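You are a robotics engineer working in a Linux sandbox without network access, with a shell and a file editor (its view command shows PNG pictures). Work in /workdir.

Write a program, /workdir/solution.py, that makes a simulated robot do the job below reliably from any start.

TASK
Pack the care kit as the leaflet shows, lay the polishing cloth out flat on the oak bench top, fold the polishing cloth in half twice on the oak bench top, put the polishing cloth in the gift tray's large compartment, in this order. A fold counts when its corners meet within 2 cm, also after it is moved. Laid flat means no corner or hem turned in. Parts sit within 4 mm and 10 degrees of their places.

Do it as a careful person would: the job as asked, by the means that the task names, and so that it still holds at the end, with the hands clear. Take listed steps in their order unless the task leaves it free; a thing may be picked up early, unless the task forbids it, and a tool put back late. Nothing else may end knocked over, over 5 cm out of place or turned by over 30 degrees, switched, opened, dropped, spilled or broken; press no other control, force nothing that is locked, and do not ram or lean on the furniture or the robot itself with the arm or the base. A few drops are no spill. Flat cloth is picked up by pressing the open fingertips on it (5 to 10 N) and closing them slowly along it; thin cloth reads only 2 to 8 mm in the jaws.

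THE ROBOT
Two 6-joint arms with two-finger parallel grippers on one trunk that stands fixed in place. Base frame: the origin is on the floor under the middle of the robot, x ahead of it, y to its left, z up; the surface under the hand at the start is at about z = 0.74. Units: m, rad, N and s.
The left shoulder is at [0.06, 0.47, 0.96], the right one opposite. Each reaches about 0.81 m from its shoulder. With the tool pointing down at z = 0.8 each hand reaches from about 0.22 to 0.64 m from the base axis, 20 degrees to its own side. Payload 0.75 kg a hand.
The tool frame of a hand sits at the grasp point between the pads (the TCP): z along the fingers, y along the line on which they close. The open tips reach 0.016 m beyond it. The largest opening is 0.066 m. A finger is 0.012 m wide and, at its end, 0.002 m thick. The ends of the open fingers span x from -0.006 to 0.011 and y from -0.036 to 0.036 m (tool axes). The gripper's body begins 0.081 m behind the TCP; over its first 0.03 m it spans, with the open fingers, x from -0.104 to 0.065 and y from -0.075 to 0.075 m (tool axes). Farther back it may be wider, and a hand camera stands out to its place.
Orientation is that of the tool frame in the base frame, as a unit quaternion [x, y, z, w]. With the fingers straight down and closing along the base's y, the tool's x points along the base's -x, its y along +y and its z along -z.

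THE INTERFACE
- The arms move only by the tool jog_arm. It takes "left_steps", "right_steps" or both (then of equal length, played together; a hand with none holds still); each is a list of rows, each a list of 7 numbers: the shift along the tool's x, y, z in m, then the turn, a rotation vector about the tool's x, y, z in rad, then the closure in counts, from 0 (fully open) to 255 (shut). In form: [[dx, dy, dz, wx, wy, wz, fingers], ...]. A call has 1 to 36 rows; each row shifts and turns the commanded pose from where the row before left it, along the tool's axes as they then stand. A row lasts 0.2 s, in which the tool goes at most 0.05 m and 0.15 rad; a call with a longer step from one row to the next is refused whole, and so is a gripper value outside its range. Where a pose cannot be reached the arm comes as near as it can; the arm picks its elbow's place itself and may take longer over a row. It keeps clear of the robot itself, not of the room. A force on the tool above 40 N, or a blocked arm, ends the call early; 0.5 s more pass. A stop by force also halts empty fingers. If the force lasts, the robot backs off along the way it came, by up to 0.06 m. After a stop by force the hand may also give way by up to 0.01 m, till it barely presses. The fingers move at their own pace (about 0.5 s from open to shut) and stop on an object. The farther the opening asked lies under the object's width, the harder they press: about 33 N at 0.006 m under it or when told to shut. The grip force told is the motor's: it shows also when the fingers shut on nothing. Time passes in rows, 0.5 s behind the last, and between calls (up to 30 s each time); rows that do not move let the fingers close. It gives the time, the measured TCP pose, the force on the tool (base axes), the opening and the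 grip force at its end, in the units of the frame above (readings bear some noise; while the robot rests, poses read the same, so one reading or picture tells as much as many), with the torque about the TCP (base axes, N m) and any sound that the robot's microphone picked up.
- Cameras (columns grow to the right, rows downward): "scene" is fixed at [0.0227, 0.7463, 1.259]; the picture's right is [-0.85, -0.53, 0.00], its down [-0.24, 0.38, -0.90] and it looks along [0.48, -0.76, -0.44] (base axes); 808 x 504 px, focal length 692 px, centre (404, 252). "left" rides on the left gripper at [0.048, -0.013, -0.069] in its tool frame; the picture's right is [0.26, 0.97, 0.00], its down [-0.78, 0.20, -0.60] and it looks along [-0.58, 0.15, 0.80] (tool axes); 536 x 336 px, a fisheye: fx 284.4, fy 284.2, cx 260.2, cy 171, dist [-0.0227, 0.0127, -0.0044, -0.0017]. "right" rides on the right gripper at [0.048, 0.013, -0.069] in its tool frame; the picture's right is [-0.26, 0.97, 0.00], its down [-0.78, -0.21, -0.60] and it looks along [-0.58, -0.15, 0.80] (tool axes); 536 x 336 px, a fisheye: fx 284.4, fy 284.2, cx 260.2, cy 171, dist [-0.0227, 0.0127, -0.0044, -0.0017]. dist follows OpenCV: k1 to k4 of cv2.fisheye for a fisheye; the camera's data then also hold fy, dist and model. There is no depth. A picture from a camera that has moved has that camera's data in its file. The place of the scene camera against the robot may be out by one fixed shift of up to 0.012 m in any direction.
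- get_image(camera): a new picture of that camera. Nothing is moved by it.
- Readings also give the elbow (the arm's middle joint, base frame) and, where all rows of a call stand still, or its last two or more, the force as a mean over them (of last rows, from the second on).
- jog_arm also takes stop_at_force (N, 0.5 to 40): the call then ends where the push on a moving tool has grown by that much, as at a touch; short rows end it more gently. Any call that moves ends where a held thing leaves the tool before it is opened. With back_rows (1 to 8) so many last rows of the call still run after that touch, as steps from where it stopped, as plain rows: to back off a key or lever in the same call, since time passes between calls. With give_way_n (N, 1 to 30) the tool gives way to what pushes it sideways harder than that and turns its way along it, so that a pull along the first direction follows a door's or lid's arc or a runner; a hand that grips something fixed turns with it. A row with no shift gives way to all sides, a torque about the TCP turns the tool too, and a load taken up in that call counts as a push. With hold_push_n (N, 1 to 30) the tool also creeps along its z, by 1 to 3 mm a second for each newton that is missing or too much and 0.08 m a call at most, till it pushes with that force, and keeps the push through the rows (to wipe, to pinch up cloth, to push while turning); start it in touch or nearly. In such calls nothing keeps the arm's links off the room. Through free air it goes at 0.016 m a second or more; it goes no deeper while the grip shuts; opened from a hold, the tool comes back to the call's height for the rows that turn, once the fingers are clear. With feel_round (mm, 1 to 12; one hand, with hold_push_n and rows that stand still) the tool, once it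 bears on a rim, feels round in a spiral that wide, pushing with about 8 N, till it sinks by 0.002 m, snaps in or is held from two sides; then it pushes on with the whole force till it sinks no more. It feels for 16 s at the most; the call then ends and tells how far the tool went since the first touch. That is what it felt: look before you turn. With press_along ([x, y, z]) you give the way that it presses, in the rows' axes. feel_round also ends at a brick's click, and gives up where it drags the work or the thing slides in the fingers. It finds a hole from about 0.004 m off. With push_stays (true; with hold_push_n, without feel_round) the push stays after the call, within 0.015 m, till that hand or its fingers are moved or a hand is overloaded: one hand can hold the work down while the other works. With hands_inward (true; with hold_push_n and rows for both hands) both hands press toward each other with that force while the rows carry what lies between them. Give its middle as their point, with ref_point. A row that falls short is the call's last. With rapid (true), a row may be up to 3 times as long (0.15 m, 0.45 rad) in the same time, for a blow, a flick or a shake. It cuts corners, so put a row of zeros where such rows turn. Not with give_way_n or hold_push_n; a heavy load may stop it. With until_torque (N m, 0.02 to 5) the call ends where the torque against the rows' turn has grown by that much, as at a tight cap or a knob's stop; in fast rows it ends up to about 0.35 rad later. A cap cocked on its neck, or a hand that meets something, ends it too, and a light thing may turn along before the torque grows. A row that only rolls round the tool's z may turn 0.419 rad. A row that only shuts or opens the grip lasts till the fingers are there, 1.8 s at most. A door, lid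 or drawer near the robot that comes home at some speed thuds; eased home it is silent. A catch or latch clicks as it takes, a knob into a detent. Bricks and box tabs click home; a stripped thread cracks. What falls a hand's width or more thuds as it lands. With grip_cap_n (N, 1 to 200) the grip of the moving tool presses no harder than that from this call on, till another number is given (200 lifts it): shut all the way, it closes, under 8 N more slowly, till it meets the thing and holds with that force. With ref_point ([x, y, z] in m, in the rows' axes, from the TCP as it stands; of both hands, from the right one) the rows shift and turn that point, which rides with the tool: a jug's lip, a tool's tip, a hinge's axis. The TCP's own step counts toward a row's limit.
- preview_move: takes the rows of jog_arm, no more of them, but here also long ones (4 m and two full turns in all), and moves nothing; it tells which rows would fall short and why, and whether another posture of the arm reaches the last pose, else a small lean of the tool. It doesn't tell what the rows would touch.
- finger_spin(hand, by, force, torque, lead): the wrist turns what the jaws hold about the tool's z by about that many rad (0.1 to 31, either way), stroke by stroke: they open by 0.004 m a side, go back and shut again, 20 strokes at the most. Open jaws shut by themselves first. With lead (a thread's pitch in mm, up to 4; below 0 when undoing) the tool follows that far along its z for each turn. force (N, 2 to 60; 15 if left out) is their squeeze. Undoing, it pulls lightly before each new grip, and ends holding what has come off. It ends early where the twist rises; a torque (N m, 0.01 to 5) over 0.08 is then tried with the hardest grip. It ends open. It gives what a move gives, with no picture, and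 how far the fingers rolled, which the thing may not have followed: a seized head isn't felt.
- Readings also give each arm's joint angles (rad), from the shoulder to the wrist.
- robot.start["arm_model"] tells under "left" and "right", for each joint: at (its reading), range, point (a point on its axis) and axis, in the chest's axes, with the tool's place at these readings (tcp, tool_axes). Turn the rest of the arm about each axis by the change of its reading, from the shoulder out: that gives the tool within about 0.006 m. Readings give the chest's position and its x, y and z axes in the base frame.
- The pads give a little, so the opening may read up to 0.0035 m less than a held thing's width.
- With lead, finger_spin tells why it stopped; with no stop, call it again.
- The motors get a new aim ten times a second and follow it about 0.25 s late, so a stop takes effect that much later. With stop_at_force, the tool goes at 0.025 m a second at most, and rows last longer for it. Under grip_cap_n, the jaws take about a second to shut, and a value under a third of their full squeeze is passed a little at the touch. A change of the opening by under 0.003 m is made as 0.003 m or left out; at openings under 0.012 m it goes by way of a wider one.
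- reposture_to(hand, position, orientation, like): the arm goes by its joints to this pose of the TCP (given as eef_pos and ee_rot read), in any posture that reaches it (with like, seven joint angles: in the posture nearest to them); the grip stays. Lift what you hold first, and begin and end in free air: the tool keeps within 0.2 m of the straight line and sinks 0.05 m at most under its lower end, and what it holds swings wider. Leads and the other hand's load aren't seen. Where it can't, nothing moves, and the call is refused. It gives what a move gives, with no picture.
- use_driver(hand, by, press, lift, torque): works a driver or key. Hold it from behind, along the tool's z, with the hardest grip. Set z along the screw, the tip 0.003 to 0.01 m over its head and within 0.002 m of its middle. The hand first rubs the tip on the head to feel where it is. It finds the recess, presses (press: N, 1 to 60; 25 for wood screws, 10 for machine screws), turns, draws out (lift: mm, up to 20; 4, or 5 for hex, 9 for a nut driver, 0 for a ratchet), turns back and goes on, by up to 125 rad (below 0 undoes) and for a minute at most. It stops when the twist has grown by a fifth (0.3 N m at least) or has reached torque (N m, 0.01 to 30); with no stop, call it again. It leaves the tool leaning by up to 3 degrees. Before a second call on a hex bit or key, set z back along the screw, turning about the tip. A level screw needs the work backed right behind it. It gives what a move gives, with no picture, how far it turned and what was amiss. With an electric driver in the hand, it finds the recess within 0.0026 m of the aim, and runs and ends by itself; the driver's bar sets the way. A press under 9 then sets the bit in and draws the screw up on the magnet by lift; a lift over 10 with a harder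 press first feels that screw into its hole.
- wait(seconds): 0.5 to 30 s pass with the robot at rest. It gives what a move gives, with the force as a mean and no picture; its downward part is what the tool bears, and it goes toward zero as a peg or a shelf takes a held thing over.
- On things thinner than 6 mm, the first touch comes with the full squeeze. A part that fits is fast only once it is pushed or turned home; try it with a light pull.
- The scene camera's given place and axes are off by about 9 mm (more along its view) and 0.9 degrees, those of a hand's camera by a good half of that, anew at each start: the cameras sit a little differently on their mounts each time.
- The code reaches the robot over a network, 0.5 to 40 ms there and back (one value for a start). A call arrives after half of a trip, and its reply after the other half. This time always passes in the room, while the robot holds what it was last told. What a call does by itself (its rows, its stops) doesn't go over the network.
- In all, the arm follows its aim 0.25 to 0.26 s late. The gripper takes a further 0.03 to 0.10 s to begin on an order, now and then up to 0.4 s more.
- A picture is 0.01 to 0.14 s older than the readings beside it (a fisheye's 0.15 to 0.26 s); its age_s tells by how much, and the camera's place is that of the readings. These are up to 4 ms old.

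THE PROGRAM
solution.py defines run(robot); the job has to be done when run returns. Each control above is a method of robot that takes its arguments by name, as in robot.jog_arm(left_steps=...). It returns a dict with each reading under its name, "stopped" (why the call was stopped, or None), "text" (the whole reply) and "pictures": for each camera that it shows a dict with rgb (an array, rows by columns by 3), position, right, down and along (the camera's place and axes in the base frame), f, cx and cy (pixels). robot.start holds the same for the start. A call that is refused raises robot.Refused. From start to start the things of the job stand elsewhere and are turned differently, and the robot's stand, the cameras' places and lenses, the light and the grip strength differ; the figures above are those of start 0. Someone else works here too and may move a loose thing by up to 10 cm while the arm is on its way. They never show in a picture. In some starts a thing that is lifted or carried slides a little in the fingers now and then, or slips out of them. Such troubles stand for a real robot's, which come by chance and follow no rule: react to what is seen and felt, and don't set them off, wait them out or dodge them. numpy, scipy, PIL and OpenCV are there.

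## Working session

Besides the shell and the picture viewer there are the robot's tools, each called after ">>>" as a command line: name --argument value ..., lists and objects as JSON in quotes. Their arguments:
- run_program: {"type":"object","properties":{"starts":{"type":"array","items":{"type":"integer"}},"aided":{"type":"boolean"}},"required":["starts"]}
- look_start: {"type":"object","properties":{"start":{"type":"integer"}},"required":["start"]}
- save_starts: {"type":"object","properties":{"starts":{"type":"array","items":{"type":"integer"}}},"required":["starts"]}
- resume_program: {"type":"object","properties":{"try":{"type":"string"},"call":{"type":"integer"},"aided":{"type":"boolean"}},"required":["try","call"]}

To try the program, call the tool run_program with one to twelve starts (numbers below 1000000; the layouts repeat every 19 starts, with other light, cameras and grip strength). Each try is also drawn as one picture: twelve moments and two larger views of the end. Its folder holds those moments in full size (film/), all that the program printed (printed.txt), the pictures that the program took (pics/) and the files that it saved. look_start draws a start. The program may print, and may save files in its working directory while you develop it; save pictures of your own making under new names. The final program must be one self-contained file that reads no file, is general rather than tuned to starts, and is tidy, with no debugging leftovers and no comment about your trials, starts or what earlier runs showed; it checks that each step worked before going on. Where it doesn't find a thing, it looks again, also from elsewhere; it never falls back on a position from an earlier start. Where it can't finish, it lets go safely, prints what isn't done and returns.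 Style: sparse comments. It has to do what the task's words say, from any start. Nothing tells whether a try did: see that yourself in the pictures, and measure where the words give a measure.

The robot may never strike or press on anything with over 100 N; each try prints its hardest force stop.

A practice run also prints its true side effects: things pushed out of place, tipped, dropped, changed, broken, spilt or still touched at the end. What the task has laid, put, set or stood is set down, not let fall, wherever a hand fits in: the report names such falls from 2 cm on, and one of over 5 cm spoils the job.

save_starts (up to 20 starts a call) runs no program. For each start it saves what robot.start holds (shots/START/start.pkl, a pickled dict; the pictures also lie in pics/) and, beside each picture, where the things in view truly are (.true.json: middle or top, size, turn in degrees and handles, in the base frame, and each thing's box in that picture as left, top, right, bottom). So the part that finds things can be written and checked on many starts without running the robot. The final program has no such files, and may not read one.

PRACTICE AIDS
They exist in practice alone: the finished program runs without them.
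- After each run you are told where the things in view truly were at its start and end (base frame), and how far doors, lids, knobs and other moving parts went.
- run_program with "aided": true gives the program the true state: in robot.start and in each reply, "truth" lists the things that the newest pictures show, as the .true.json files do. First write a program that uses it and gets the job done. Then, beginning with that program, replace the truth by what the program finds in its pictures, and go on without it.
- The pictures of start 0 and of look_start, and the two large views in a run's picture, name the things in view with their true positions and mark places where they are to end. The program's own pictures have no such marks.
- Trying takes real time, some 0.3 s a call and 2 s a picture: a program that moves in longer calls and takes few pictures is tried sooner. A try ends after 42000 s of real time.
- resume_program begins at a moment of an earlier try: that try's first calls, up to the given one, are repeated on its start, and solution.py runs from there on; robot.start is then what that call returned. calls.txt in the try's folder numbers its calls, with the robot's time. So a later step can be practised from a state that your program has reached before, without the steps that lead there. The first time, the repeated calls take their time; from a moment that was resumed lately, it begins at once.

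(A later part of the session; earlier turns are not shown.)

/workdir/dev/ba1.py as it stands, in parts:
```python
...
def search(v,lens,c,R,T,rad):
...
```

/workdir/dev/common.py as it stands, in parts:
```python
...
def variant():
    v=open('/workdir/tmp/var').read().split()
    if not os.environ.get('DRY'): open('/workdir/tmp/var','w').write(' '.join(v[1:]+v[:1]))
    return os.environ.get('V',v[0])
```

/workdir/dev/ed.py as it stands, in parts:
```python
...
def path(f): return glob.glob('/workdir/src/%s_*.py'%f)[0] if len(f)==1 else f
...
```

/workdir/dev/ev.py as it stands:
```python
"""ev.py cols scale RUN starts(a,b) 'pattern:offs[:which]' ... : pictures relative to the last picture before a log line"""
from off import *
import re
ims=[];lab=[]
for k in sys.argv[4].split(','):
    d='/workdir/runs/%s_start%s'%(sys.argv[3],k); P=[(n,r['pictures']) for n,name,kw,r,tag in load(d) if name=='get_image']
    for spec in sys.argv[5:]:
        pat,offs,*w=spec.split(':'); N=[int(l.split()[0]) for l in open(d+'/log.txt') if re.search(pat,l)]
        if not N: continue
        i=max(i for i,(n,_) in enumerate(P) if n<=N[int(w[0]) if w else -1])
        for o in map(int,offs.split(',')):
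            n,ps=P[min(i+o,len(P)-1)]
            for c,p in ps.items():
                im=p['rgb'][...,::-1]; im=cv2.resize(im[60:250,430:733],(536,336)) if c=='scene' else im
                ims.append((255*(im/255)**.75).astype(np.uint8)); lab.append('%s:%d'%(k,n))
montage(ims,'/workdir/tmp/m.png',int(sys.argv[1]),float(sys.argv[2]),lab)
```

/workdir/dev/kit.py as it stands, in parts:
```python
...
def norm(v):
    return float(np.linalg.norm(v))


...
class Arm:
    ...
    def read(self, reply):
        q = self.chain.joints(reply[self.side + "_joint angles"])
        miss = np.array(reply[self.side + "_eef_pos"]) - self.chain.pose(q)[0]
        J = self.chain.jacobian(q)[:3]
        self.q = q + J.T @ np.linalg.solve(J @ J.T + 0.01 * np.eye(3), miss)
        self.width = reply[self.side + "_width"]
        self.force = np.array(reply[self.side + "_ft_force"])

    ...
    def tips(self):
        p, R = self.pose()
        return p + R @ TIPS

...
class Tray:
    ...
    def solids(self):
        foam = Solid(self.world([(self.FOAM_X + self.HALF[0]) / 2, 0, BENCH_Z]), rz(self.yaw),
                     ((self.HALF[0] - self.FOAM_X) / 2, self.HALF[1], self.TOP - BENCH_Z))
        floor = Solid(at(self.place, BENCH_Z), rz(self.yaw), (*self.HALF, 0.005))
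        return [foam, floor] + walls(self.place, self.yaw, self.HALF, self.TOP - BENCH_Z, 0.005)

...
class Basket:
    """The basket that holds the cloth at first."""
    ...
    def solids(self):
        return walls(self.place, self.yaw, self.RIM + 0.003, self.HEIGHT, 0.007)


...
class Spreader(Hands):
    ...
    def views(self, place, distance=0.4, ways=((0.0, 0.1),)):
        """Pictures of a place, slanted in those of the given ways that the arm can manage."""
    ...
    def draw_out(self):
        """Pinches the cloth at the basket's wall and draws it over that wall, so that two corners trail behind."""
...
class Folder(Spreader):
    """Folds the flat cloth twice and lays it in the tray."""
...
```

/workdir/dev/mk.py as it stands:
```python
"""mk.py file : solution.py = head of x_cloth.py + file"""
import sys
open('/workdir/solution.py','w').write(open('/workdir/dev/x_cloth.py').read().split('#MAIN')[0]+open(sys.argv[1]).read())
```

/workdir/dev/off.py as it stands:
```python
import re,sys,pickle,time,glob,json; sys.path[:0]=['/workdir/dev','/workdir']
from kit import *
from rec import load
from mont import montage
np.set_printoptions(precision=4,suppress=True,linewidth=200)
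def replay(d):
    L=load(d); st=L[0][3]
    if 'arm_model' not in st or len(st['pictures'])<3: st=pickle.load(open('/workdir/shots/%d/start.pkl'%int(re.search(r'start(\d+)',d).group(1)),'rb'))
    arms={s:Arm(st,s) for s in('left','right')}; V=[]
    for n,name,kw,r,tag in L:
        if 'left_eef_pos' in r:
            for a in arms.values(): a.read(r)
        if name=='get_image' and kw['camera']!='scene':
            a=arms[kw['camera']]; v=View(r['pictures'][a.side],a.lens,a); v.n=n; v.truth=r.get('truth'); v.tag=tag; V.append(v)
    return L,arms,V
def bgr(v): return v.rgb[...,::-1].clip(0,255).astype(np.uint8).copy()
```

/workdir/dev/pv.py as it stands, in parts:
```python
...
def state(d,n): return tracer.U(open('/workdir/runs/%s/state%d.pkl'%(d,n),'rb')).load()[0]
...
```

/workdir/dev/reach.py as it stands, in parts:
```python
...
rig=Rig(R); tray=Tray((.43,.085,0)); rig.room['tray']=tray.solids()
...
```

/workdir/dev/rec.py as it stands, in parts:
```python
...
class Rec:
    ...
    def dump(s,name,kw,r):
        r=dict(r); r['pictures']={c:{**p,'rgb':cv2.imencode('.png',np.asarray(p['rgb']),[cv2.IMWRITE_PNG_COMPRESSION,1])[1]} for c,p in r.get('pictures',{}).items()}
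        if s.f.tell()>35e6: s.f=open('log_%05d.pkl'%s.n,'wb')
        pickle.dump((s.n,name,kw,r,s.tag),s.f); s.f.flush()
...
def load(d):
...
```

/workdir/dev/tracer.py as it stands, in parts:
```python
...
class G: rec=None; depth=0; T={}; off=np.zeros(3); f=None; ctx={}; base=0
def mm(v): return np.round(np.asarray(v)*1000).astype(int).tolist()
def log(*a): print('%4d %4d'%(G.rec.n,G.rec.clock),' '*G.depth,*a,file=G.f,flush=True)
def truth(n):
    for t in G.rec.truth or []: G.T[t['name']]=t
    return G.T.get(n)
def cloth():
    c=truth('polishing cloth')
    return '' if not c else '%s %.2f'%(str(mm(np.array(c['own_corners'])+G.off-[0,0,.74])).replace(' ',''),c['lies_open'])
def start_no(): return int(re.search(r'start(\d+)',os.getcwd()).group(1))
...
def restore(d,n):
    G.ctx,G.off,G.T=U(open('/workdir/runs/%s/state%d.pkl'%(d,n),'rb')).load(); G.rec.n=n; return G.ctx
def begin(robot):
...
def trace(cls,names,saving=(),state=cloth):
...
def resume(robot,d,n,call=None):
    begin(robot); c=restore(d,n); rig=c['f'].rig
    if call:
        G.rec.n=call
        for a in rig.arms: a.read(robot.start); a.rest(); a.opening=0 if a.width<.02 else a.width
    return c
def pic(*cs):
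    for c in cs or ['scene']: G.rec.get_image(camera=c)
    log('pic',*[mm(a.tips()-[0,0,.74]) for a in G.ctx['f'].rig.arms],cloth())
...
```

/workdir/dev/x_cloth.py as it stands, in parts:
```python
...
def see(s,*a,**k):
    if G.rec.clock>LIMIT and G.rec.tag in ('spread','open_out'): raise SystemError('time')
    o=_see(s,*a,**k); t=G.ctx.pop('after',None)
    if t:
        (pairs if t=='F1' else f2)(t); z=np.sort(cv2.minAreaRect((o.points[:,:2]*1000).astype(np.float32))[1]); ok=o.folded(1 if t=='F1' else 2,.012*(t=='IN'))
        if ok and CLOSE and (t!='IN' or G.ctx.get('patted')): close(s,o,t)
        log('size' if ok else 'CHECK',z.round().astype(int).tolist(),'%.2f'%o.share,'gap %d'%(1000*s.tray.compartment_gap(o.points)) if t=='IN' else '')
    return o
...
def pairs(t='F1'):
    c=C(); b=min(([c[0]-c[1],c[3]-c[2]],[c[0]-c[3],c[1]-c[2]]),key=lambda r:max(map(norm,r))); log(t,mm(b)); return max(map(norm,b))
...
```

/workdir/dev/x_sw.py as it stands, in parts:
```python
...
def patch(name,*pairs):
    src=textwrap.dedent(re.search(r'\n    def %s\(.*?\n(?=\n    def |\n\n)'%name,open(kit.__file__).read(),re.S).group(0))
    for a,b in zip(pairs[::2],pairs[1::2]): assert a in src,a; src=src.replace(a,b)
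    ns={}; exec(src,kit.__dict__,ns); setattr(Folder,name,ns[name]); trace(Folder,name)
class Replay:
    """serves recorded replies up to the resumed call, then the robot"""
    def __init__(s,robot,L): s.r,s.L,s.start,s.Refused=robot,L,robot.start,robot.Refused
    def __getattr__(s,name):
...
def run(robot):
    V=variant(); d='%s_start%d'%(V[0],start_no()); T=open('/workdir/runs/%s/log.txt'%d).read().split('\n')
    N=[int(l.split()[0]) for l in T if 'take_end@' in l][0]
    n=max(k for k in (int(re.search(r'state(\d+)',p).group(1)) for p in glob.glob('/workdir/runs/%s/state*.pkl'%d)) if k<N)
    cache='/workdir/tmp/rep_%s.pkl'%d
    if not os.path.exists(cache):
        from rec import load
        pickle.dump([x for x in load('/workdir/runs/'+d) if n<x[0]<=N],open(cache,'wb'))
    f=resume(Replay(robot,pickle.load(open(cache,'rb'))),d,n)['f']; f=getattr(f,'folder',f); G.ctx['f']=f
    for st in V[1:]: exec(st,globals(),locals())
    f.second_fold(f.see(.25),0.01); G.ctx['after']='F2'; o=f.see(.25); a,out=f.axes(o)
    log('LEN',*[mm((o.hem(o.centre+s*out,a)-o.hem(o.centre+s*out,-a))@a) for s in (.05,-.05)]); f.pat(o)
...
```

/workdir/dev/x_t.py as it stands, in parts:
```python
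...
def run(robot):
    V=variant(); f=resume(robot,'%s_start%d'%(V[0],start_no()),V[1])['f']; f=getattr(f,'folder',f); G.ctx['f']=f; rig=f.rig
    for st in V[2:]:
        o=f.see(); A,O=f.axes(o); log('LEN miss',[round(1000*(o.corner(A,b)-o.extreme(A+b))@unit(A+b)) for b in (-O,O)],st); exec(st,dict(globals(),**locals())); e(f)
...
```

View /workdir/tmp/m.png

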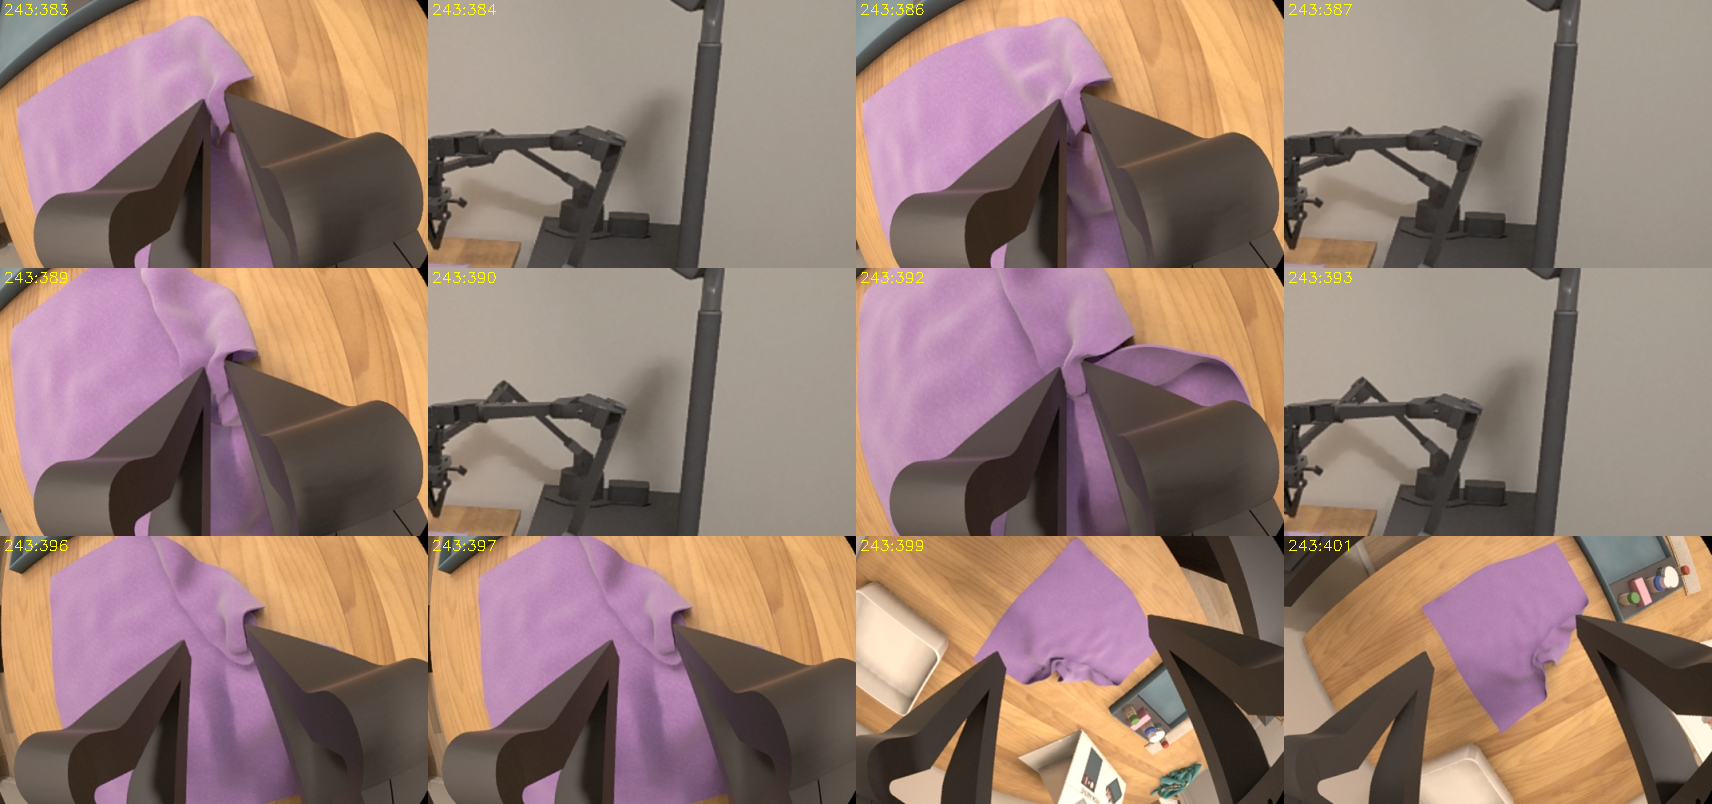

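```bash
cd /workdir/dev; sed -n 74,94p ../runs/202_start243/log.txt | cut -c1-170; for d in ../runs/20[12]_*; do echo -n "${d##*start} "; grep -h "draw_out@\|turn@" $d/log.txt | head -2 | grep -o "\[\[.*" | tr '\n' ' '; grep -h -B3 "draw_out@" $d/log.txt | grep -o "pinch.*"; done; python3 ev.py 3 1.05 202 243 'see@286:-2,-1,0' 'see@304:-1' 'see@315:-1' 'see@326:-2,-1,0' 'take_hem@332:0'
```

```text
 275  437      see_basket@271  [447, -511] -0 w65.9/65.8 [[530,-420,41],[350,-434,5],[349,-601,5],[530,-571,6]] 0.42
 275  437     move_basket@261   w65.9/65.8 [[530,-420,41],[350,-434,5],[349,-601,5],[530,-571,6]] 0.42
 281  454     pinch right True 3.1 [-71, 20, -24]
 286  468     see_basket@284  [445, -511] -0 w65.9/65.9 [[414,-211,1],[421,-117,1],[393,-323,1],[489,-315,1]] 0.33
 286  468    draw_out@261  [445, -511] -0 w65.9/65.9 [[414,-211,1],[421,-117,1],[393,-323,1],[489,-315,1]] 0.33
 292  477    see@286  share 0.31 c[434, -213] short 111  w65.9/65.9 [[414,-211,1],[421,-117,1],[393,-323,1],[489,-315,1]] 0.33
 294  480     see_basket@292  [445, -511] -0 w65.9/65.9 [[414,-211,1],[421,-117,1],[393,-323,1],[489,-315,1]] 0.33
 304  501     see_basket@300  [728, -476] -0 w65.9/65.8 [[414,-211,1],[421,-117,1],[393,-323,1],[489,-315,1]] 0.33
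 304  501    move_basket@292   w65.9/65.8 [[414,-211,1],[421,-117,1],[393,-323,1],[489,-315,1]] 0.33
 310  510    see@304  share 0.31 c[434, -213] short 116  w65.9/65.8 [[414,-211,1],[421,-117,1],[393,-323,1],[489,-315,1]] 0.33
 315  525     turn@310   w65.9/65.8 [[413,-126,1],[496,-157,1],[311,-76,1],[288,-175,1]] 0.34
 321  535     see@315  share 0.31 c[409, -139] short 127  w65.9/65.8 [[413,-126,1],[496,-157,1],[311,-76,1],[288,-175,1]] 0.34
 326  545     turn@321   w65.9/65.8 [[418,-108,1],[512,-131,1],[306,-82,1],[309,-185,1]] 0.34
 332  553     see@326  share 0.31 c[418, -123] short 121  w65.9/65.8 [[418,-108,1],[512,-131,1],[306,-82,1],[309,-185,1]] 0.34
 340  567      pinch left True 2.0 [-14, 32, -6]
 340  567     take_hem@332 left  w2.0/65.8 [[416,-109,1],[512,-132,2],[325,-73,10],[303,-188,1]] 0.33
 348  582      pinch right True 2.0 [-9, -13, 14]
 348  582     take_hem@340 right  w2.0/2.0 [[415,-109,1],[511,-132,2],[321,-19,32],[328,-177,34]] 0.37
 361  612      see@352  share 0.93 c[364, -225] short 30  w13.7/65.9 [[499,-365,1],[473,-129,1],[226,-94,-20],[224,-364,-10]] 0.96
 366  623      tow@361   w13.7/11.8 [[609,-364,1],[566,-127,2],[330,-89,1],[334,-356,10]] 0.99
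 366  623     lay@348   w13.7/11.8 [[609,-364,1],[566,-127,2],[330,-89,1],[334,-356,10]] 0.99
213 [[384,-210,1],[419,-83,3],[378,-317,1],[474,-306,1]] 0.33 [[409,-101,1],[533,-131,3],[305,-73,1],[296,-168,1]] 0.34 pinch right True 3.6 [-63, 25, -28]
224 [[368,-161,1],[417,-80,3],[384,-318,1],[499,-291,1]] 0.35 [[449,-78,1],[519,-86,3],[294,-88,1],[315,-207,1]] 0.37 pinch right True 3.8 [-74, 24, -23]
225 [[394,-210,1],[412,-79,1],[382,-320,1],[479,-309,1]] 0.36 [[412,-111,1],[545,-92,2],[303,-116,1],[333,-213,1]] 0.37 pinch right True 3.3 [-77, 27, -26]
226 [[438,-181,1],[402,-87,1],[359,-314,1],[479,-300,1]] 0.36 [[429,-155,1],[506,-83,1],[309,-69,1],[330,-232,1]] 0.37 pinch right True 3.3 [-71, 22, -20]
227 [[394,-196,1],[431,-76,3],[370,-321,1],[504,-294,1]] 0.36 [[427,-106,1],[548,-101,1],[297,-102,1],[341,-229,1]] 0.38 pinch right True 2.4 [-72, 25, -24]
228 [[380,-202,1],[419,-83,3],[381,-318,1],[485,-311,1]] 0.35 [[419,-95,1],[534,-88,3],[304,-98,1],[343,-240,1]] 0.39 pinch right True 3.3 [79, 30, 8]
229 [[487,-191,1],[418,-80,3],[385,-328,1],[502,-303,1]] 0.41 [[429,-198,1],[497,-66,2],[303,-83,1],[320,-226,1]] 0.41 pinch right True 4.5 [-64, 29, -25]
230 [[451,-181,1],[397,-100,1],[379,-323,1],[502,-297,1]] 0.35 [[435,-174,1],[529,-134,1],[305,-82,1],[312,-214,1]] 0.36 pinch right True 3.0 [-71, 26, -24]
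231 [[450,-179,1],[399,-100,1],[374,-322,1],[494,-300,1]] 0.34 [[449,-164,1],[527,-106,1],[308,-89,1],[341,-239,1]] 0.37 pinch right True 3.6 [-71, 31, -18]
232 [[454,-176,1],[404,-92,1],[347,-315,1],[487,-302,1]] 0.37 [[449,-176,1],[523,-108,1],[306,-75,1],[328,-234,1]] 0.38 pinch right True 3.2 [-64, 24, -24]
233 [[433,-205,1],[411,-85,3],[381,-315,1],[503,-300,1]] 0.37 [[423,-150,1],[536,-104,3],[311,-98,1],[332,-224,1]] 0.36 pinch right True 3.5 [-75, 31, -21]
234 [[408,-210,1],[416,-74,3],[384,-323,1],[489,-300,1]] 0.36 [[396,-127,1],[483,-45,3],[293,-95,1],[307,-203,1]] 0.37 pinch right True 3.2 [-74, 29, -24]
235 [[444,-212,1],[418,-96,1],[376,-320,1],[477,-314,1]] 0.33 [[405,-157,1],[514,-97,1],[303,-83,1],[306,-196,1]] 0.32 pinch right True 3.2 [-70, 26, -24]
236 [[415,-218,1],[405,-102,4],[381,-295,1],[480,-297,1]] 0.28 [[388,-120,1],[494,-78,6],[307,-92,1],[316,-192,1]] 0.29 pinch right True 3.8 [-65, 10, -22]
237 [[440,-185,1],[391,-96,1],[390,-314,1],[494,-299,1]] 0.33 [[416,-158,1],[507,-109,4],[311,-72,1],[290,-188,1]] 0.33 pinch right True 4.4 [-65, 25, -26]
238 [[449,-186,1],[391,-107,1],[383,-320,1],[484,-307,1]] 0.33 [[432,-169,1],[516,-114,1],[305,-83,1],[307,-195,1]] 0.34 pinch right True 3.4 [-69, 27, -25]
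239 [[450,-187,1],[380,-126,1],[384,-325,1],[483,-305,2]] 0.31 [[429,-177,1],[528,-132,1],[312,-74,1],[304,-176,1]] 0.34 pinch right True 3.0 [-59, 30, -24]
240 [[409,-212,1],[407,-90,3],[389,-328,1],[498,-301,1]] 0.35 [[393,-131,1],[471,-64,3],[280,-120,1],[318,-227,1]] 0.35 pinch right True 3.4 [-72, 23, -27]
241 [[441,-198,1],[408,-84,1],[368,-317,1],[490,-308,1]] 0.34 [[439,-158,1],[499,-50,1],[303,-121,1],[417,-285,1]] 0.41 pinch right True 4.0 [-65, 27, -24]
242 [[439,-181,1],[377,-122,1],[368,-320,1],[475,-303,1]] 0.33 [[428,-166,1],[518,-126,1],[294,-85,1],[301,-195,1]] 0.34 pinch right True 3.0 [-72, 27, -23]
243 [[414,-211,1],[421,-117,1],[393,-323,1],[489,-315,1]] 0.33 [[413,-126,1],[496,-157,1],[311,-76,1],[288,-175,1]] 0.34 pinch right True 3.1 [-71, 20, -24]
244 [[394,-216,1],[415,-84,4],[379,-320,1],[486,-310,1]] 0.37 [[405,-105,1],[539,-117,4],[302,-87,1],[313,-199,1]] 0.37 pinch right True 3.1 [-75, 26, -27]
245 [[457,-190,1],[401,-99,1],[386,-316,1],[487,-306,1]] 0.33 [[431,-174,1],[505,-88,1],[304,-86,1],[318,-223,1]] 0.37 pinch right True 4.2 [-68, 32, -22]
246 [[448,-179,1],[428,-82,1],[369,-321,1],[499,-295,1]] 0.36 [[462,-148,1],[548,-99,1],[302,-117,1],[369,-234,1]] 0.39 pinch right True 3.2 [-74, 25, -24]
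```

View /workdir/tmp/m.png

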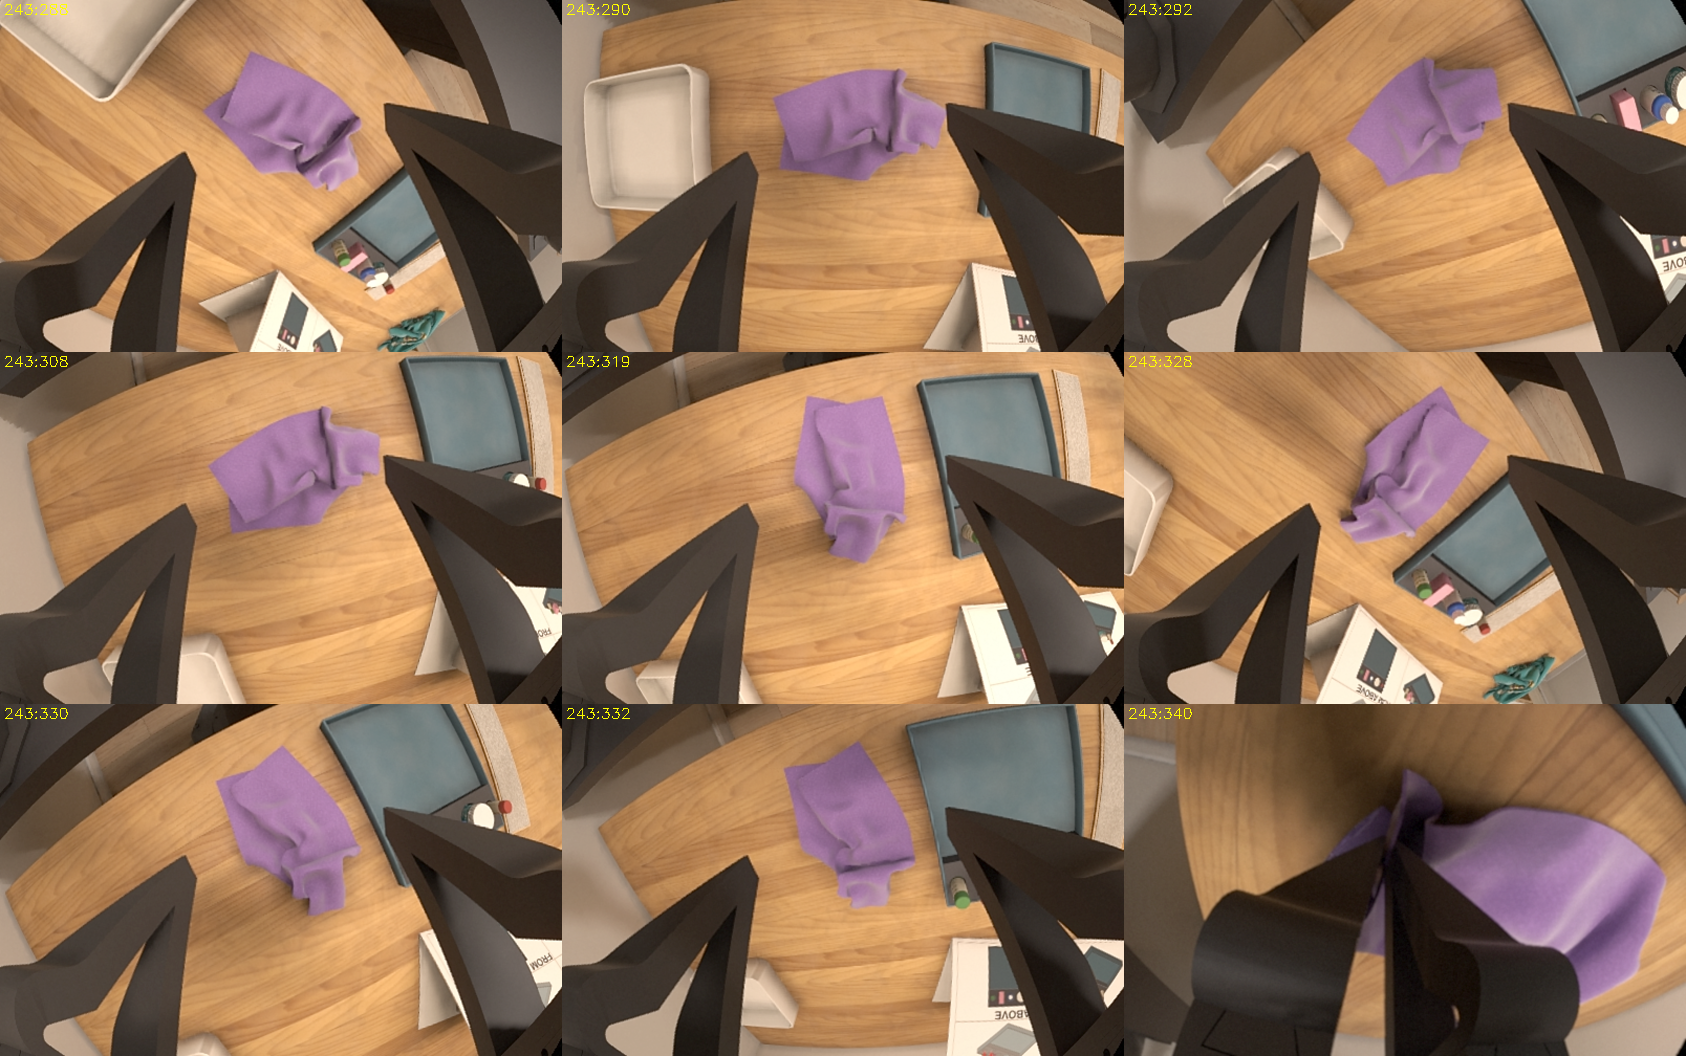

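```bash
cd /workdir/dev; cat > x_d.py <<'EOF'
import textwrap
def patch(name,*pairs):
    src=textwrap.dedent(re.search(r'\n    def %s\(.*?\n(?=\n    def |\n\n)'%name,open(kit.__file__).read(),re.S).group(0))
    for a,b in zip(pairs[::2],pairs[1::2]): assert a in src,a; src=src.replace(a,b)
    ns={}; exec(src,kit.__dict__,ns); setattr(Folder,name,ns[name]); trace(Folder,name)
class Replay:
    def __init__(s,robot,L): s.r,s.L,s.start,s.Refused=robot,L,robot.start,robot.Refused
    def __getattr__(s,name):
        def call(**kw):
            if s.L: x=s.L.pop(0); assert x[1]==name,(x[0],x[1],name); return x[3]
            return getattr(s.r,name)(**kw)
        return call
def steps(f):
    mv=f.rig.move
    def move(paths,*a,**k):
        P=paths.get(f.main,[])
        if len(P)<6: return mv(paths,*a,**k)
        for p in [P[:3]]+[[x] for x in P[3:]]:
            mv({f.main:p},*a,**k); pic('right'); c=np.array(truth('polishing cloth')['own_corners'])+G.off-[0,0,.74]
            log('LEN tips',mm(f.main.tips()-[0,0,.74]),'c1',mm(c[1]),mm(c[1]-f.main.tips()+[0,0,.74]))
    f.rig.move=move; import tracer; tracer.save=lambda:0
@guarded
def run(robot):
    V=variant(); d='%s_start%d'%(V[0],start_no()); T=open('/workdir/runs/%s/log.txt'%d).read().split('\n')
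    N=[int(l.split()[0]) for l in T if 'pinch right True' in l][0]
    n=max(k for k in (int(re.search(r'state(\d+)',p).group(1)) for p in glob.glob('/workdir/runs/%s/state*.pkl'%d)) if k<N)
    from rec import load
    job=resume(Replay(robot,[x for x in load('/workdir/runs/'+d) if x[0]==N]),d,n)['job']
    f=Folder(job.rig,job.tray,job.bench,job.basket,job.side); G.ctx['f']=f
    x,y=eval(re.search(r'\[.*?\]',[l for l in T if 'see_basket@' in l and int(l.split()[0])<N][-1]).group(0))
    f.basket=Basket(np.array([x,y,0])/1000,0.); f.rig.room['basket']=f.basket.solids()
    log(str({k:type(v).__name__ for k,v in f.main.__dict__.items()}))
EOF
sed -n '/^def resume/,/^def /p' tracer.py; sed -n 1,75p ../src/d_rig.py; sed -n 66,76p ../runs/202_start243/log.txt | cut -c1-150
```

```text
def resume(robot,d,n,call=None):
    begin(robot); c=restore(d,n); rig=c['f'].rig
    if call:
        G.rec.n=call
        for a in rig.arms: a.read(robot.start); a.rest(); a.opening=0 if a.width<.02 else a.width
    return c
def pic(*cs):


class Stopped(Trouble):
    """The robot ended a move early."""


class Rig:
    """Both arms and the cameras."""

    def __init__(self, robot):
        self.robot, self.clock = robot, robot.start["clock"]
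        self.left, self.right = self.arms = Arm(robot.start, "left"), Arm(robot.start, "right")
        self.scene_lens = Lens(robot.start["pictures"]["scene"])
        self.room = {"bench": [Solid((0.7, 0, BENCH_Z - 0.1), np.eye(3), (0.6, 1.0, 0.1))],
                     "trunk": [Solid((0, 0, 0.7), np.eye(3), (0.178, 0.6, 0.135))]}

    def other(self, arm):
        return self.right if arm is self.left else self.left

    def look(self, arm=None):
        name = arm.side if arm else "scene"
        return View(self.robot.get_image(camera=name)["pictures"][name], arm.lens if arm else self.scene_lens, arm)

    def play(self, rows, trust=0.5, **options):
        """Runs jog rows; `trust` is how much of the miss at the end is put down to the commanded pose."""
        count = len(next(iter(rows.values())))
        for i in range(0, count, 36):
            try:
                reply = self.robot.jog_arm(**{a.side + "_steps": r[i:i + 36] for a, r in rows.items()}, **options)
            except self.robot.Refused as refusal:
                reply = dict(self.robot.wait(seconds=0.5), stopped=str(refusal))
            self.clock = reply["clock"]
            for arm in self.arms:
                arm.read(reply)
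            astray = i + 36 >= count and trust and any(arm.astray() for arm in rows)
            if reply["stopped"] or astray:
                for arm in rows:
                    arm.rest()
                raise Stopped(reply["stopped"] or "an arm has not got to its goal")
        for arm in rows:
            arm.command = arm.chain.pose(arm.goal + arm.lead + trust * (arm.q - arm.goal))

    def follow(self, tracks, speed=0.2, opening=None, still=0, **options):
        """Moves along tracks of joint angles, of one length for both arms, at a limited pace."""
        tracks = {a: np.vstack([a.goal] + list(t)) for a, t in tracks.items()}
        cost = 1e-6
        for arm, track in tracks.items():
            poses = [arm.chain.pose(q) for q in track]
            cost = np.maximum(cost, [max(norm(b[0] - a[0]) / min(0.2 * speed, 0.042), norm(rotvec(a[1].T @ b[1])) / 0.12)
                                     for a, b in zip(poses, poses[1:])])
            cost = np.maximum(cost, np.abs(np.diff(track, axis=0)).max(1) / 0.14)
        clock = np.r_[0, np.cumsum(cost)]
        times = np.linspace(0, clock[-1], math.ceil(clock[-1]) + 1)[1:]
        if clock[-1] > 2 and speed > 0.05:
            times = np.r_[0.3 * times[0], times[:-1], clock[-1] - 0.3 * times[0], clock[-1]]
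        rows = {}
        for arm, track in tracks.items():
            steps = np.column_stack([np.interp(times, clock, column) for column in track.T])
            width = arm.opening if opening is None else opening
            rows[arm] = [arm.row(q, width) for q in list(steps) + [steps[-1]] * still]
        self.play(rows, **options)

    def move(self, paths, speed=0.2, **options):
        """Moves tools in straight lines through lists of poses."""
        tracks = {arm: arm.track(poses) for arm, poses in paths.items()}
        if any(track is None for track in tracks.values()):
            raise Trouble("a pose is out of reach")
        self.follow(tracks, speed, **options)

    def home_in(self, arm, pose, point):
        """Comes down to a pose until a point of the tool reads true; friction then acts alike on the way on down."""
        p, R = pose
        q, back = arm.solve(p, R), arm.solve(p + 0.008 * UP, R)
        if q is None or back is None:
            raise Trouble("a pose is out of reach")
 243  377    insert@228   w31.4/65.9 T[518, 176, 37] t0
 245  377      kit rou [1, -1, 0] 0.36
 245  377   advance@213 rouge stick  w31.4/65.9 T[518, 176, 37] t0
 250  390     kit buf [1, -1, 2] 0.92 pol [3, 0, -1] 0.41 gem [0, 0, 2] 0.75 sil [0, -1, 2] 0.53 rou [1, -1, 1] 0.62
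 250  390  pack@40   w65.9/65.9 T[518, 176, 37] t0
 255  400   see_basket@251  [493, -392] -17 w65.9/65.9 [[601,-333,41],[424,-295,5],[375,-447,5],[555,-476,7]] 0.40
 261  409    see@255  share 0.44 c[496, -393] short 72  w65.9/65.9 [[601,-333,41],[424,-295,5],[375,-447,5],[555,-476,7]] 0.40
 265  416      see_basket@261  [493, -392] -17 w65.9/65.9 [[601,-333,41],[424,-295,5],[375,-447,5],[555,-476,7]] 0.40
 275  437      see_basket@271  [447, -511] -0 w65.9/65.8 [[530,-420,41],[350,-434,5],[349,-601,5],[530,-571,6]] 0.42
 275  437     move_basket@261   w65.9/65.8 [[530,-420,41],[350,-434,5],[349,-601,5],[530,-571,6]] 0.42
 281  454     pinch right True 3.1 [-71, 20, -24]
```

```bash
cd /workdir/dev; python3 - <<'EOF'
s=open('x_d.py').read()
s=s[:s.index("    from rec import load")]+'''    cache='/workdir/tmp/repd_%s.pkl'%d
    if not os.path.exists(cache):
        from rec import load
        pickle.dump([x for x in load('/workdir/runs/'+d) if n<x[0]<=N],open(cache,'wb'))
    f=resume(Replay(robot,pickle.load(open(cache,'rb'))),d,n)['f']; f=getattr(f,'folder',f); G.ctx['f']=f
    for st in V[1:]: exec(st,globals(),locals())
    f.see(); f.draw_out(); f.views(f.last_seen,.3)
'''
open('x_d.py','w').write(s)
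EOF
python3 mk.py x_d.py; cat > ../tmp/v <<'EOF'
[('202','steps(f)'),('202','steps(f)'),('202','steps(f)'),
]
EOF
echo 0 > ../tmp/n; for s in 243 239 242 244; do grep -m1 "pinch right True" ../runs/202_start$s/log.txt; done
```

```text
 281  454     pinch right True 3.1 [-71, 20, -24]
 241  364     pinch right True 3.0 [-59, 30, -24]
 259  422     pinch right True 3.0 [-72, 27, -23]
 243  383     pinch right True 3.1 [-75, 26, -27]
```

>>> resume_program --try "202_start243" --call 281 --aided true

```text
start 243: the program ran to its end; ended at 479 s after 16 calls; force stops 0; side effects: care basket was pushed out of place; picture: runs/208_start243/film.png
truly, at the start (base frame, m): silver dip jar middle [0.51, 0.313, 0.769], turned 91.0 degrees; gem wash bottle middle [0.389, 0.298, 0.786], turned 175.0 degrees; rouge stick middle [0.514, 0.249, 0.78], turned 118.0 degrees; polish stick middle [0.433, 0.285, 0.78], turned -125.0 degrees; buffing block middle [0.267, 0.323, 0.751], turned -74.0 degrees; polishing cloth middle [0.49, -0.396, 0.759], its own corners [[0.601, -0.333, 0.781], [0.424, -0.295, 0.745], [0.375, -0.447, 0.745], [0.555, -0.476, 0.747]], 40% lying open; oak bench top top [0.645, 0.085, 0.74], turned -90.0 degrees; gift tray's large compartment top [0.396, 0.085, 0.745], turned -90.0 degrees; small basket middle [0.487, -0.394, 0.77], turned -108.0 degrees; gift tray middle [0.43, 0.085, 0.753], turned -90.0 degrees; teal t-shirt middle [0.627, 0.63, 0.766], its own corners (two of the hem, then the upper outer ends) [[0.604, 0.685, 0.746], [0.651, 0.66, 0.742], [0.593, 0.621, 0.741], [0.773, 0.632, 0.747]], the middle of its top edge [0.665, 0.591, 0.742], 20% lying open
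truly, at the end (base frame, m): silver dip jar middle [0.518, 0.13, 0.769], turned -51.0 degrees; gem wash bottle middle [0.518, 0.08, 0.783], turned -144.0 degrees; rouge stick middle [0.518, 0.176, 0.777], turned 84.0 degrees; polish stick middle [0.518, -0.004, 0.777], turned -13.0 degrees; buffing block middle [0.518, 0.036, 0.768], turned 90.0 degrees; polishing cloth middle [0.431, -0.192, 0.753], its own corners [[0.414, -0.2, 0.741], [0.394, -0.1, 0.741], [0.394, -0.311, 0.741], [0.49, -0.304, 0.741]], 32% lying open; oak bench top top [0.645, 0.085, 0.74], turned -90.0 degrees; gift tray's large compartment top [0.394, 0.086, 0.745], turned -90.0 degrees; care goods board middle [0.442, 0.274, 0.744], turned -98.0 degrees; small basket middle [0.44, -0.513, 0.77], turned -90.0 degrees; gift tray middle [0.428, 0.086, 0.753], turned -90.0 degrees
```

```bash
cd /workdir/dev; grep -h "LEN\|EXC\|RAISED\|draw_out" ../runs/208_*/log.txt | cut -c1-170; python3 ev.py 4 .8 208 243 'pinch right:1,2,3,4,5,6,7,8'
```

```text
 283  462   LEN tips [426, -274, 110] c1 [394, -277, 12] [-32, -3, -98]
 285  464   LEN tips [417, -109, 99] c1 [390, -106, 1] [-27, 3, -98]
 287  465   LEN tips [421, -106, 82] c1 [389, -105, 1] [-32, 1, -81]
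 289  466   LEN tips [441, -126, 63] c1 [388, -104, 1] [-53, 22, -62]
 291  467   LEN tips [462, -151, 38] c1 [397, -101, 4] [-65, 50, -34]
 295  475  draw_out@261  [447, -511] -0 w65.9/65.9 [[414,-200,1],[394,-100,1],[394,-311,1],[490,-304,1]] 0.32
```

View /workdir/tmp/m.png

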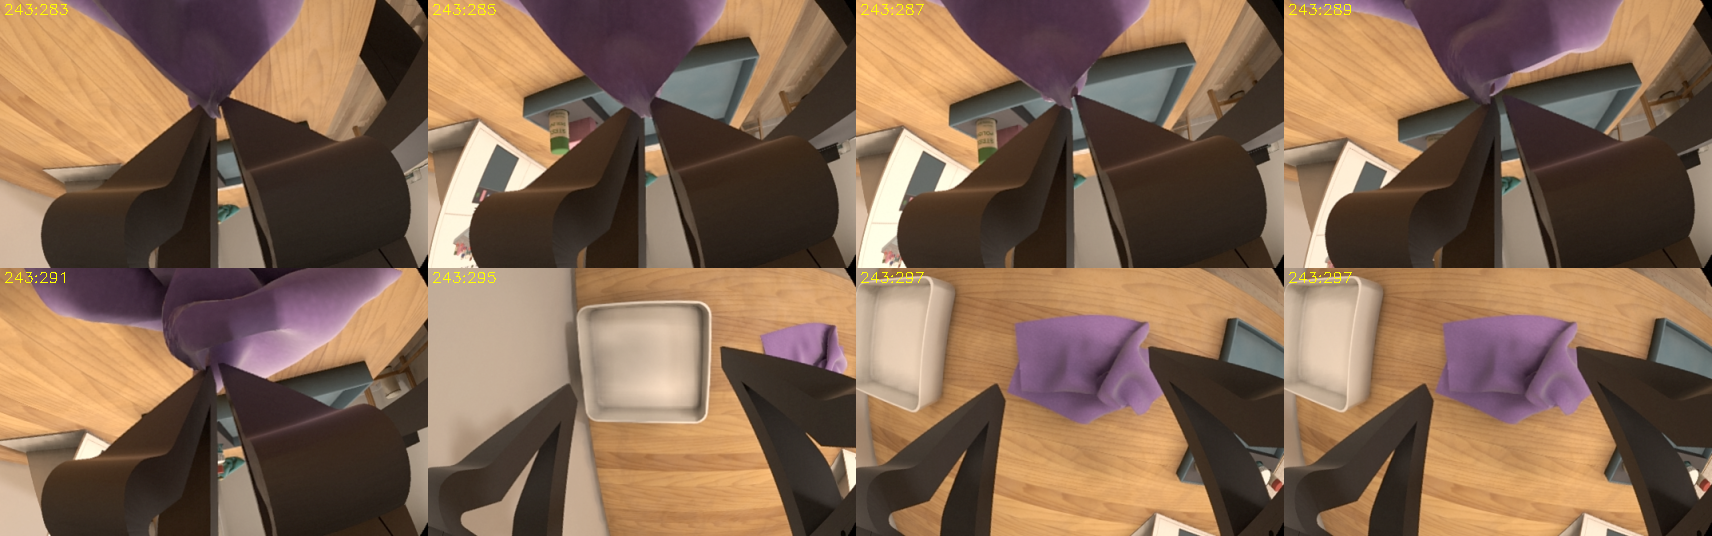

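```bash
cd /workdir/dev; python3 - <<'EOF'
s=open('x_d.py').read()
s=s.replace("f.views(f.last_seen,.3)\n","""o=f.see(.3); c=np.array(truth('polishing cloth')['own_corners'])+G.off
    log('LEN depth',[round(1000*np.linalg.norm(o.points[:,:2]-x[:2],axis=1).min()) for x in c],'%.2f'%o.share)
def path(t): patch('draw_out','''(0.24, 0, 0.11, 0.5), (0.405, -0.01, 0.1, 0.65), (0.405, -0.005, 0.08, 0.65),
            (0.385, 0.015, 0.06, 0.65), (0.36, 0.035, 0.035, 0.6))''',t+')')
A='(0.24,0,.12,.5),(.415,-.02,.118,.65),(.402,-.003,.09,.65),(.383,.018,.06,.65),(.36,.035,.035,.6)'
""")
open('x_d.py','w').write(s)
EOF
python3 mk.py x_d.py; cat > ../tmp/v <<'EOF'
[('202','path(A)')]*4
EOF
echo 0 > ../tmp/n
```

```text
(no output)
```

>>> resume_program --try "202_start243" --call 281 --aided true

```text
start 243: the program ran to its end; ended at 479 s after 11 calls; force stops 0; side effects: care basket was pushed out of place; picture: runs/209_start243/film.png
truly, at the start (base frame, m): silver dip jar middle [0.51, 0.313, 0.769], turned 91.0 degrees; gem wash bottle middle [0.389, 0.298, 0.786], turned 175.0 degrees; rouge stick middle [0.514, 0.249, 0.78], turned 118.0 degrees; polish stick middle [0.433, 0.285, 0.78], turned -125.0 degrees; buffing block middle [0.267, 0.323, 0.751], turned -74.0 degrees; polishing cloth middle [0.49, -0.396, 0.759], its own corners [[0.601, -0.333, 0.781], [0.424, -0.295, 0.745], [0.375, -0.447, 0.745], [0.555, -0.476, 0.747]], 40% lying open; oak bench top top [0.645, 0.085, 0.74], turned -90.0 degrees; gift tray's large compartment top [0.396, 0.085, 0.745], turned -90.0 degrees; small basket middle [0.487, -0.394, 0.77], turned -108.0 degrees; gift tray middle [0.43, 0.085, 0.753], turned -90.0 degrees; teal t-shirt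 middle [0.627, 0.63, 0.766], its own corners (two of the hem, then the upper outer ends) [[0.604, 0.685, 0.746], [0.651, 0.66, 0.742], [0.593, 0.621, 0.741], [0.773, 0.632, 0.747]], the middle of its top edge [0.665, 0.591, 0.742], 20% lying open
truly, at the end (base frame, m): silver dip jar middle [0.518, 0.13, 0.769], turned -51.0 degrees; gem wash bottle middle [0.518, 0.08, 0.783], turned -144.0 degrees; rouge stick middle [0.518, 0.176, 0.777], turned 84.0 degrees; polish stick middle [0.518, -0.004, 0.777], turned -13.0 degrees; buffing block middle [0.518, 0.036, 0.768], turned 90.0 degrees; polishing cloth middle [0.426, -0.186, 0.751], its own corners [[0.417, -0.187, 0.741], [0.38, -0.102, 0.743], [0.378, -0.295, 0.741], [0.478, -0.293, 0.741]], 30% lying open; oak bench top top [0.645, 0.085, 0.74], turned -90.0 degrees; gift tray's large compartment top [0.394, 0.086, 0.745], turned -90.0 degrees; gift tray middle [0.428, 0.086, 0.753], turned -90.0 degrees; care goods board middle [0.442, 0.274, 0.744], turned -98.0 degrees; small basket middle [0.44, -0.513, 0.77], turned -90.0 degrees
```

>>> resume_program --try "202_start239" --call 241 --aided true

```text
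start 239: the program ran to its end; ended at 390 s after 11 calls; force stops 0; side effects: care basket was pushed out of place; picture: runs/210_start239/film.png
truly, at the start (base frame, m): silver dip jar middle [0.449, 0.317, 0.768], turned -91.0 degrees; gem wash bottle middle [0.508, 0.237, 0.786], turned 137.0 degrees; rouge stick middle [0.498, 0.298, 0.78], turned -154.0 degrees; polish stick middle [0.386, 0.204, 0.771], turned -105.0 degrees; buffing block middle [0.285, 0.256, 0.768], turned -104.0 degrees; polishing cloth middle [0.662, -0.488, 0.759], its own corners [[0.777, -0.434, 0.781], [0.604, -0.381, 0.745], [0.543, -0.529, 0.745], [0.72, -0.573, 0.747]], 41% lying open; oak bench top top [0.645, 0.085, 0.74], turned -90.0 degrees; gift tray's large compartment top [0.396, 0.085, 0.745], turned -90.0 degrees; care goods board middle [0.448, 0.265, 0.744], turned -88.0 degrees; gift tray middle [0.43, 0.085, 0.753], turned -90.0 degrees
truly, at the end (base frame, m): silver dip jar middle [0.518, 0.129, 0.769], turned -51.0 degrees; gem wash bottle middle [0.52, 0.079, 0.783], turned 121.0 degrees; rouge stick middle [0.519, 0.175, 0.777], turned 179.0 degrees; polish stick middle [0.517, -0.005, 0.777], turned -71.0 degrees; buffing block middle [0.519, 0.035, 0.768], turned 90.0 degrees; polishing cloth middle [0.424, -0.187, 0.752], its own corners [[0.455, -0.159, 0.742], [0.398, -0.101, 0.741], [0.372, -0.301, 0.741], [0.473, -0.285, 0.742]], 30% lying open; oak bench top top [0.645, 0.085, 0.74], turned -90.0 degrees; gift tray's large compartment top [0.395, 0.085, 0.745], turned -90.0 degrees; gift tray middle [0.43, 0.085, 0.753], turned -90.0 degrees; care goods board middle [0.448, 0.265, 0.744], turned -88.0 degrees; small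 basket middle [0.442, -0.514, 0.77], turned -90.0 degrees; teal t-shirt middle [0.627, 0.63, 0.766], its own corners (two of the hem, then the upper outer ends) [[0.604, 0.685, 0.746], [0.651, 0.66, 0.742], [0.593, 0.621, 0.741], [0.773, 0.632, 0.747]], the middle of its top edge [0.665, 0.591, 0.742], 20% lying open
```

>>> resume_program --try "202_start242" --call 259 --aided true

```text
start 242: the program ran to its end; ended at 448 s after 11 calls; force stops 0; side effects: care basket was pushed out of place; picture: runs/211_start242/film.png
truly, at the start (base frame, m): silver dip jar middle [0.396, 0.267, 0.772], turned -87.0 degrees; gem wash bottle middle [0.567, 0.206, 0.755], turned 38.0 degrees; rouge stick middle [0.412, 0.22, 0.772], turned -92.0 degrees; polish stick middle [0.295, 0.251, 0.78], turned 23.0 degrees; buffing block middle [0.489, 0.278, 0.771], turned -87.0 degrees; polishing cloth middle [0.67, -0.454, 0.759], its own corners [[0.745, -0.351, 0.781], [0.568, -0.389, 0.745], [0.587, -0.548, 0.745], [0.763, -0.5, 0.747]], 39% lying open; oak bench top top [0.595, 0.085, 0.74], turned -90.0 degrees; gift tray's large compartment top [0.346, 0.085, 0.745], turned -90.0 degrees; gift tray middle [0.38, 0.085, 0.753], turned -90.0 degrees; care goods board middle [0.393, 0.267, 0.744], turned -87.0 degrees; care kit leaflet middle [0.716, 0.157, 0.873], turned -87.0 degrees
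truly, at the end (base frame, m): silver dip jar middle [0.47, 0.127, 0.769], turned -47.0 degrees; gem wash bottle middle [0.471, 0.077, 0.783], turned 15.0 degrees; rouge stick middle [0.47, 0.174, 0.777], turned -100.0 degrees; polish stick middle [0.47, -0.006, 0.777], turned -51.0 degrees; buffing block middle [0.469, 0.033, 0.768], turned -90.0 degrees; polishing cloth middle [0.423, -0.192, 0.753], its own corners [[0.422, -0.182, 0.741], [0.381, -0.118, 0.749], [0.364, -0.304, 0.741], [0.475, -0.285, 0.741]], 29% lying open; oak bench top top [0.595, 0.085, 0.74], turned -90.0 degrees; gift tray's large compartment top [0.346, 0.085, 0.745], turned -90.0 degrees; gift tray middle [0.38, 0.085, 0.753], turned -90.0 degrees; care goods board middle [0.392, 0.269, 0.744], turned -87.0 degrees; teal t-shirt middle [0.577, 0.63, 0.766], its own corners (two of the hem, then the upper outer ends) [[0.554, 0.685, 0.746], [0.601, 0.66, 0.742], [0.543, 0.621, 0.741], [0.723, 0.632, 0.747]], the middle of its top edge [0.615, 0.591, 0.742], 20% lying open; small basket middle [0.434, -0.519, 0.77], turned -91.0 degrees; care kit leaflet middle [0.72, 0.159, 0.873], turned -88.0 degrees
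```

>>> resume_program --try "202_start244" --call 243 --aided true

```text
start 244: the program ran to its end; ended at 409 s after 11 calls; force stops 0; side effects: care basket was pushed out of place; picture: runs/212_start244/film.png
truly, at the start (base frame, m): silver dip jar middle [0.446, 0.282, 0.772], turned -124.0 degrees; gem wash bottle middle [0.578, 0.291, 0.786], turned -110.0 degrees; rouge stick middle [0.343, 0.338, 0.75], turned 179.0 degrees; polish stick middle [0.526, 0.342, 0.75], turned 180.0 degrees; buffing block middle [0.306, 0.265, 0.771], turned 180.0 degrees; polishing cloth middle [0.532, -0.412, 0.759], its own corners [[0.575, -0.292, 0.781], [0.416, -0.378, 0.745], [0.477, -0.525, 0.745], [0.633, -0.431, 0.747]], 40% lying open; oak bench top top [0.645, 0.085, 0.74], turned -90.0 degrees; gift tray's large compartment top [0.396, 0.085, 0.745], turned -90.0 degrees; gift tray middle [0.43, 0.085, 0.753], turned -90.0 degrees; care goods board middle [0.444, 0.26, 0.744], turned -90.0 degrees; small basket middle [0.528, -0.413, 0.77], turned -67.0 degrees
truly, at the end (base frame, m): silver dip jar middle [0.517, 0.138, 0.769], turned -163.0 degrees; gem wash bottle middle [0.517, 0.086, 0.783], turned -141.0 degrees; rouge stick middle [0.516, 0.183, 0.777], turned 52.0 degrees; polish stick middle [0.521, 0.002, 0.777], turned -60.0 degrees; buffing block middle [0.519, 0.042, 0.768], turned -88.0 degrees; polishing cloth middle [0.429, -0.19, 0.751], its own corners [[0.402, -0.197, 0.741], [0.415, -0.085, 0.744], [0.373, -0.298, 0.741], [0.471, -0.297, 0.741]], 32% lying open; oak bench top top [0.645, 0.085, 0.74], turned -90.0 degrees; gift tray's large compartment top [0.394, 0.09, 0.745], turned -89.0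 degrees; gift tray middle [0.429, 0.091, 0.753], turned -89.0 degrees; care goods board middle [0.444, 0.26, 0.744], turned -90.0 degrees; care kit leaflet middle [0.76, -0.011, 0.873], turned -91.0 degrees; small basket middle [0.443, -0.517, 0.77], turned -90.0 degrees
```

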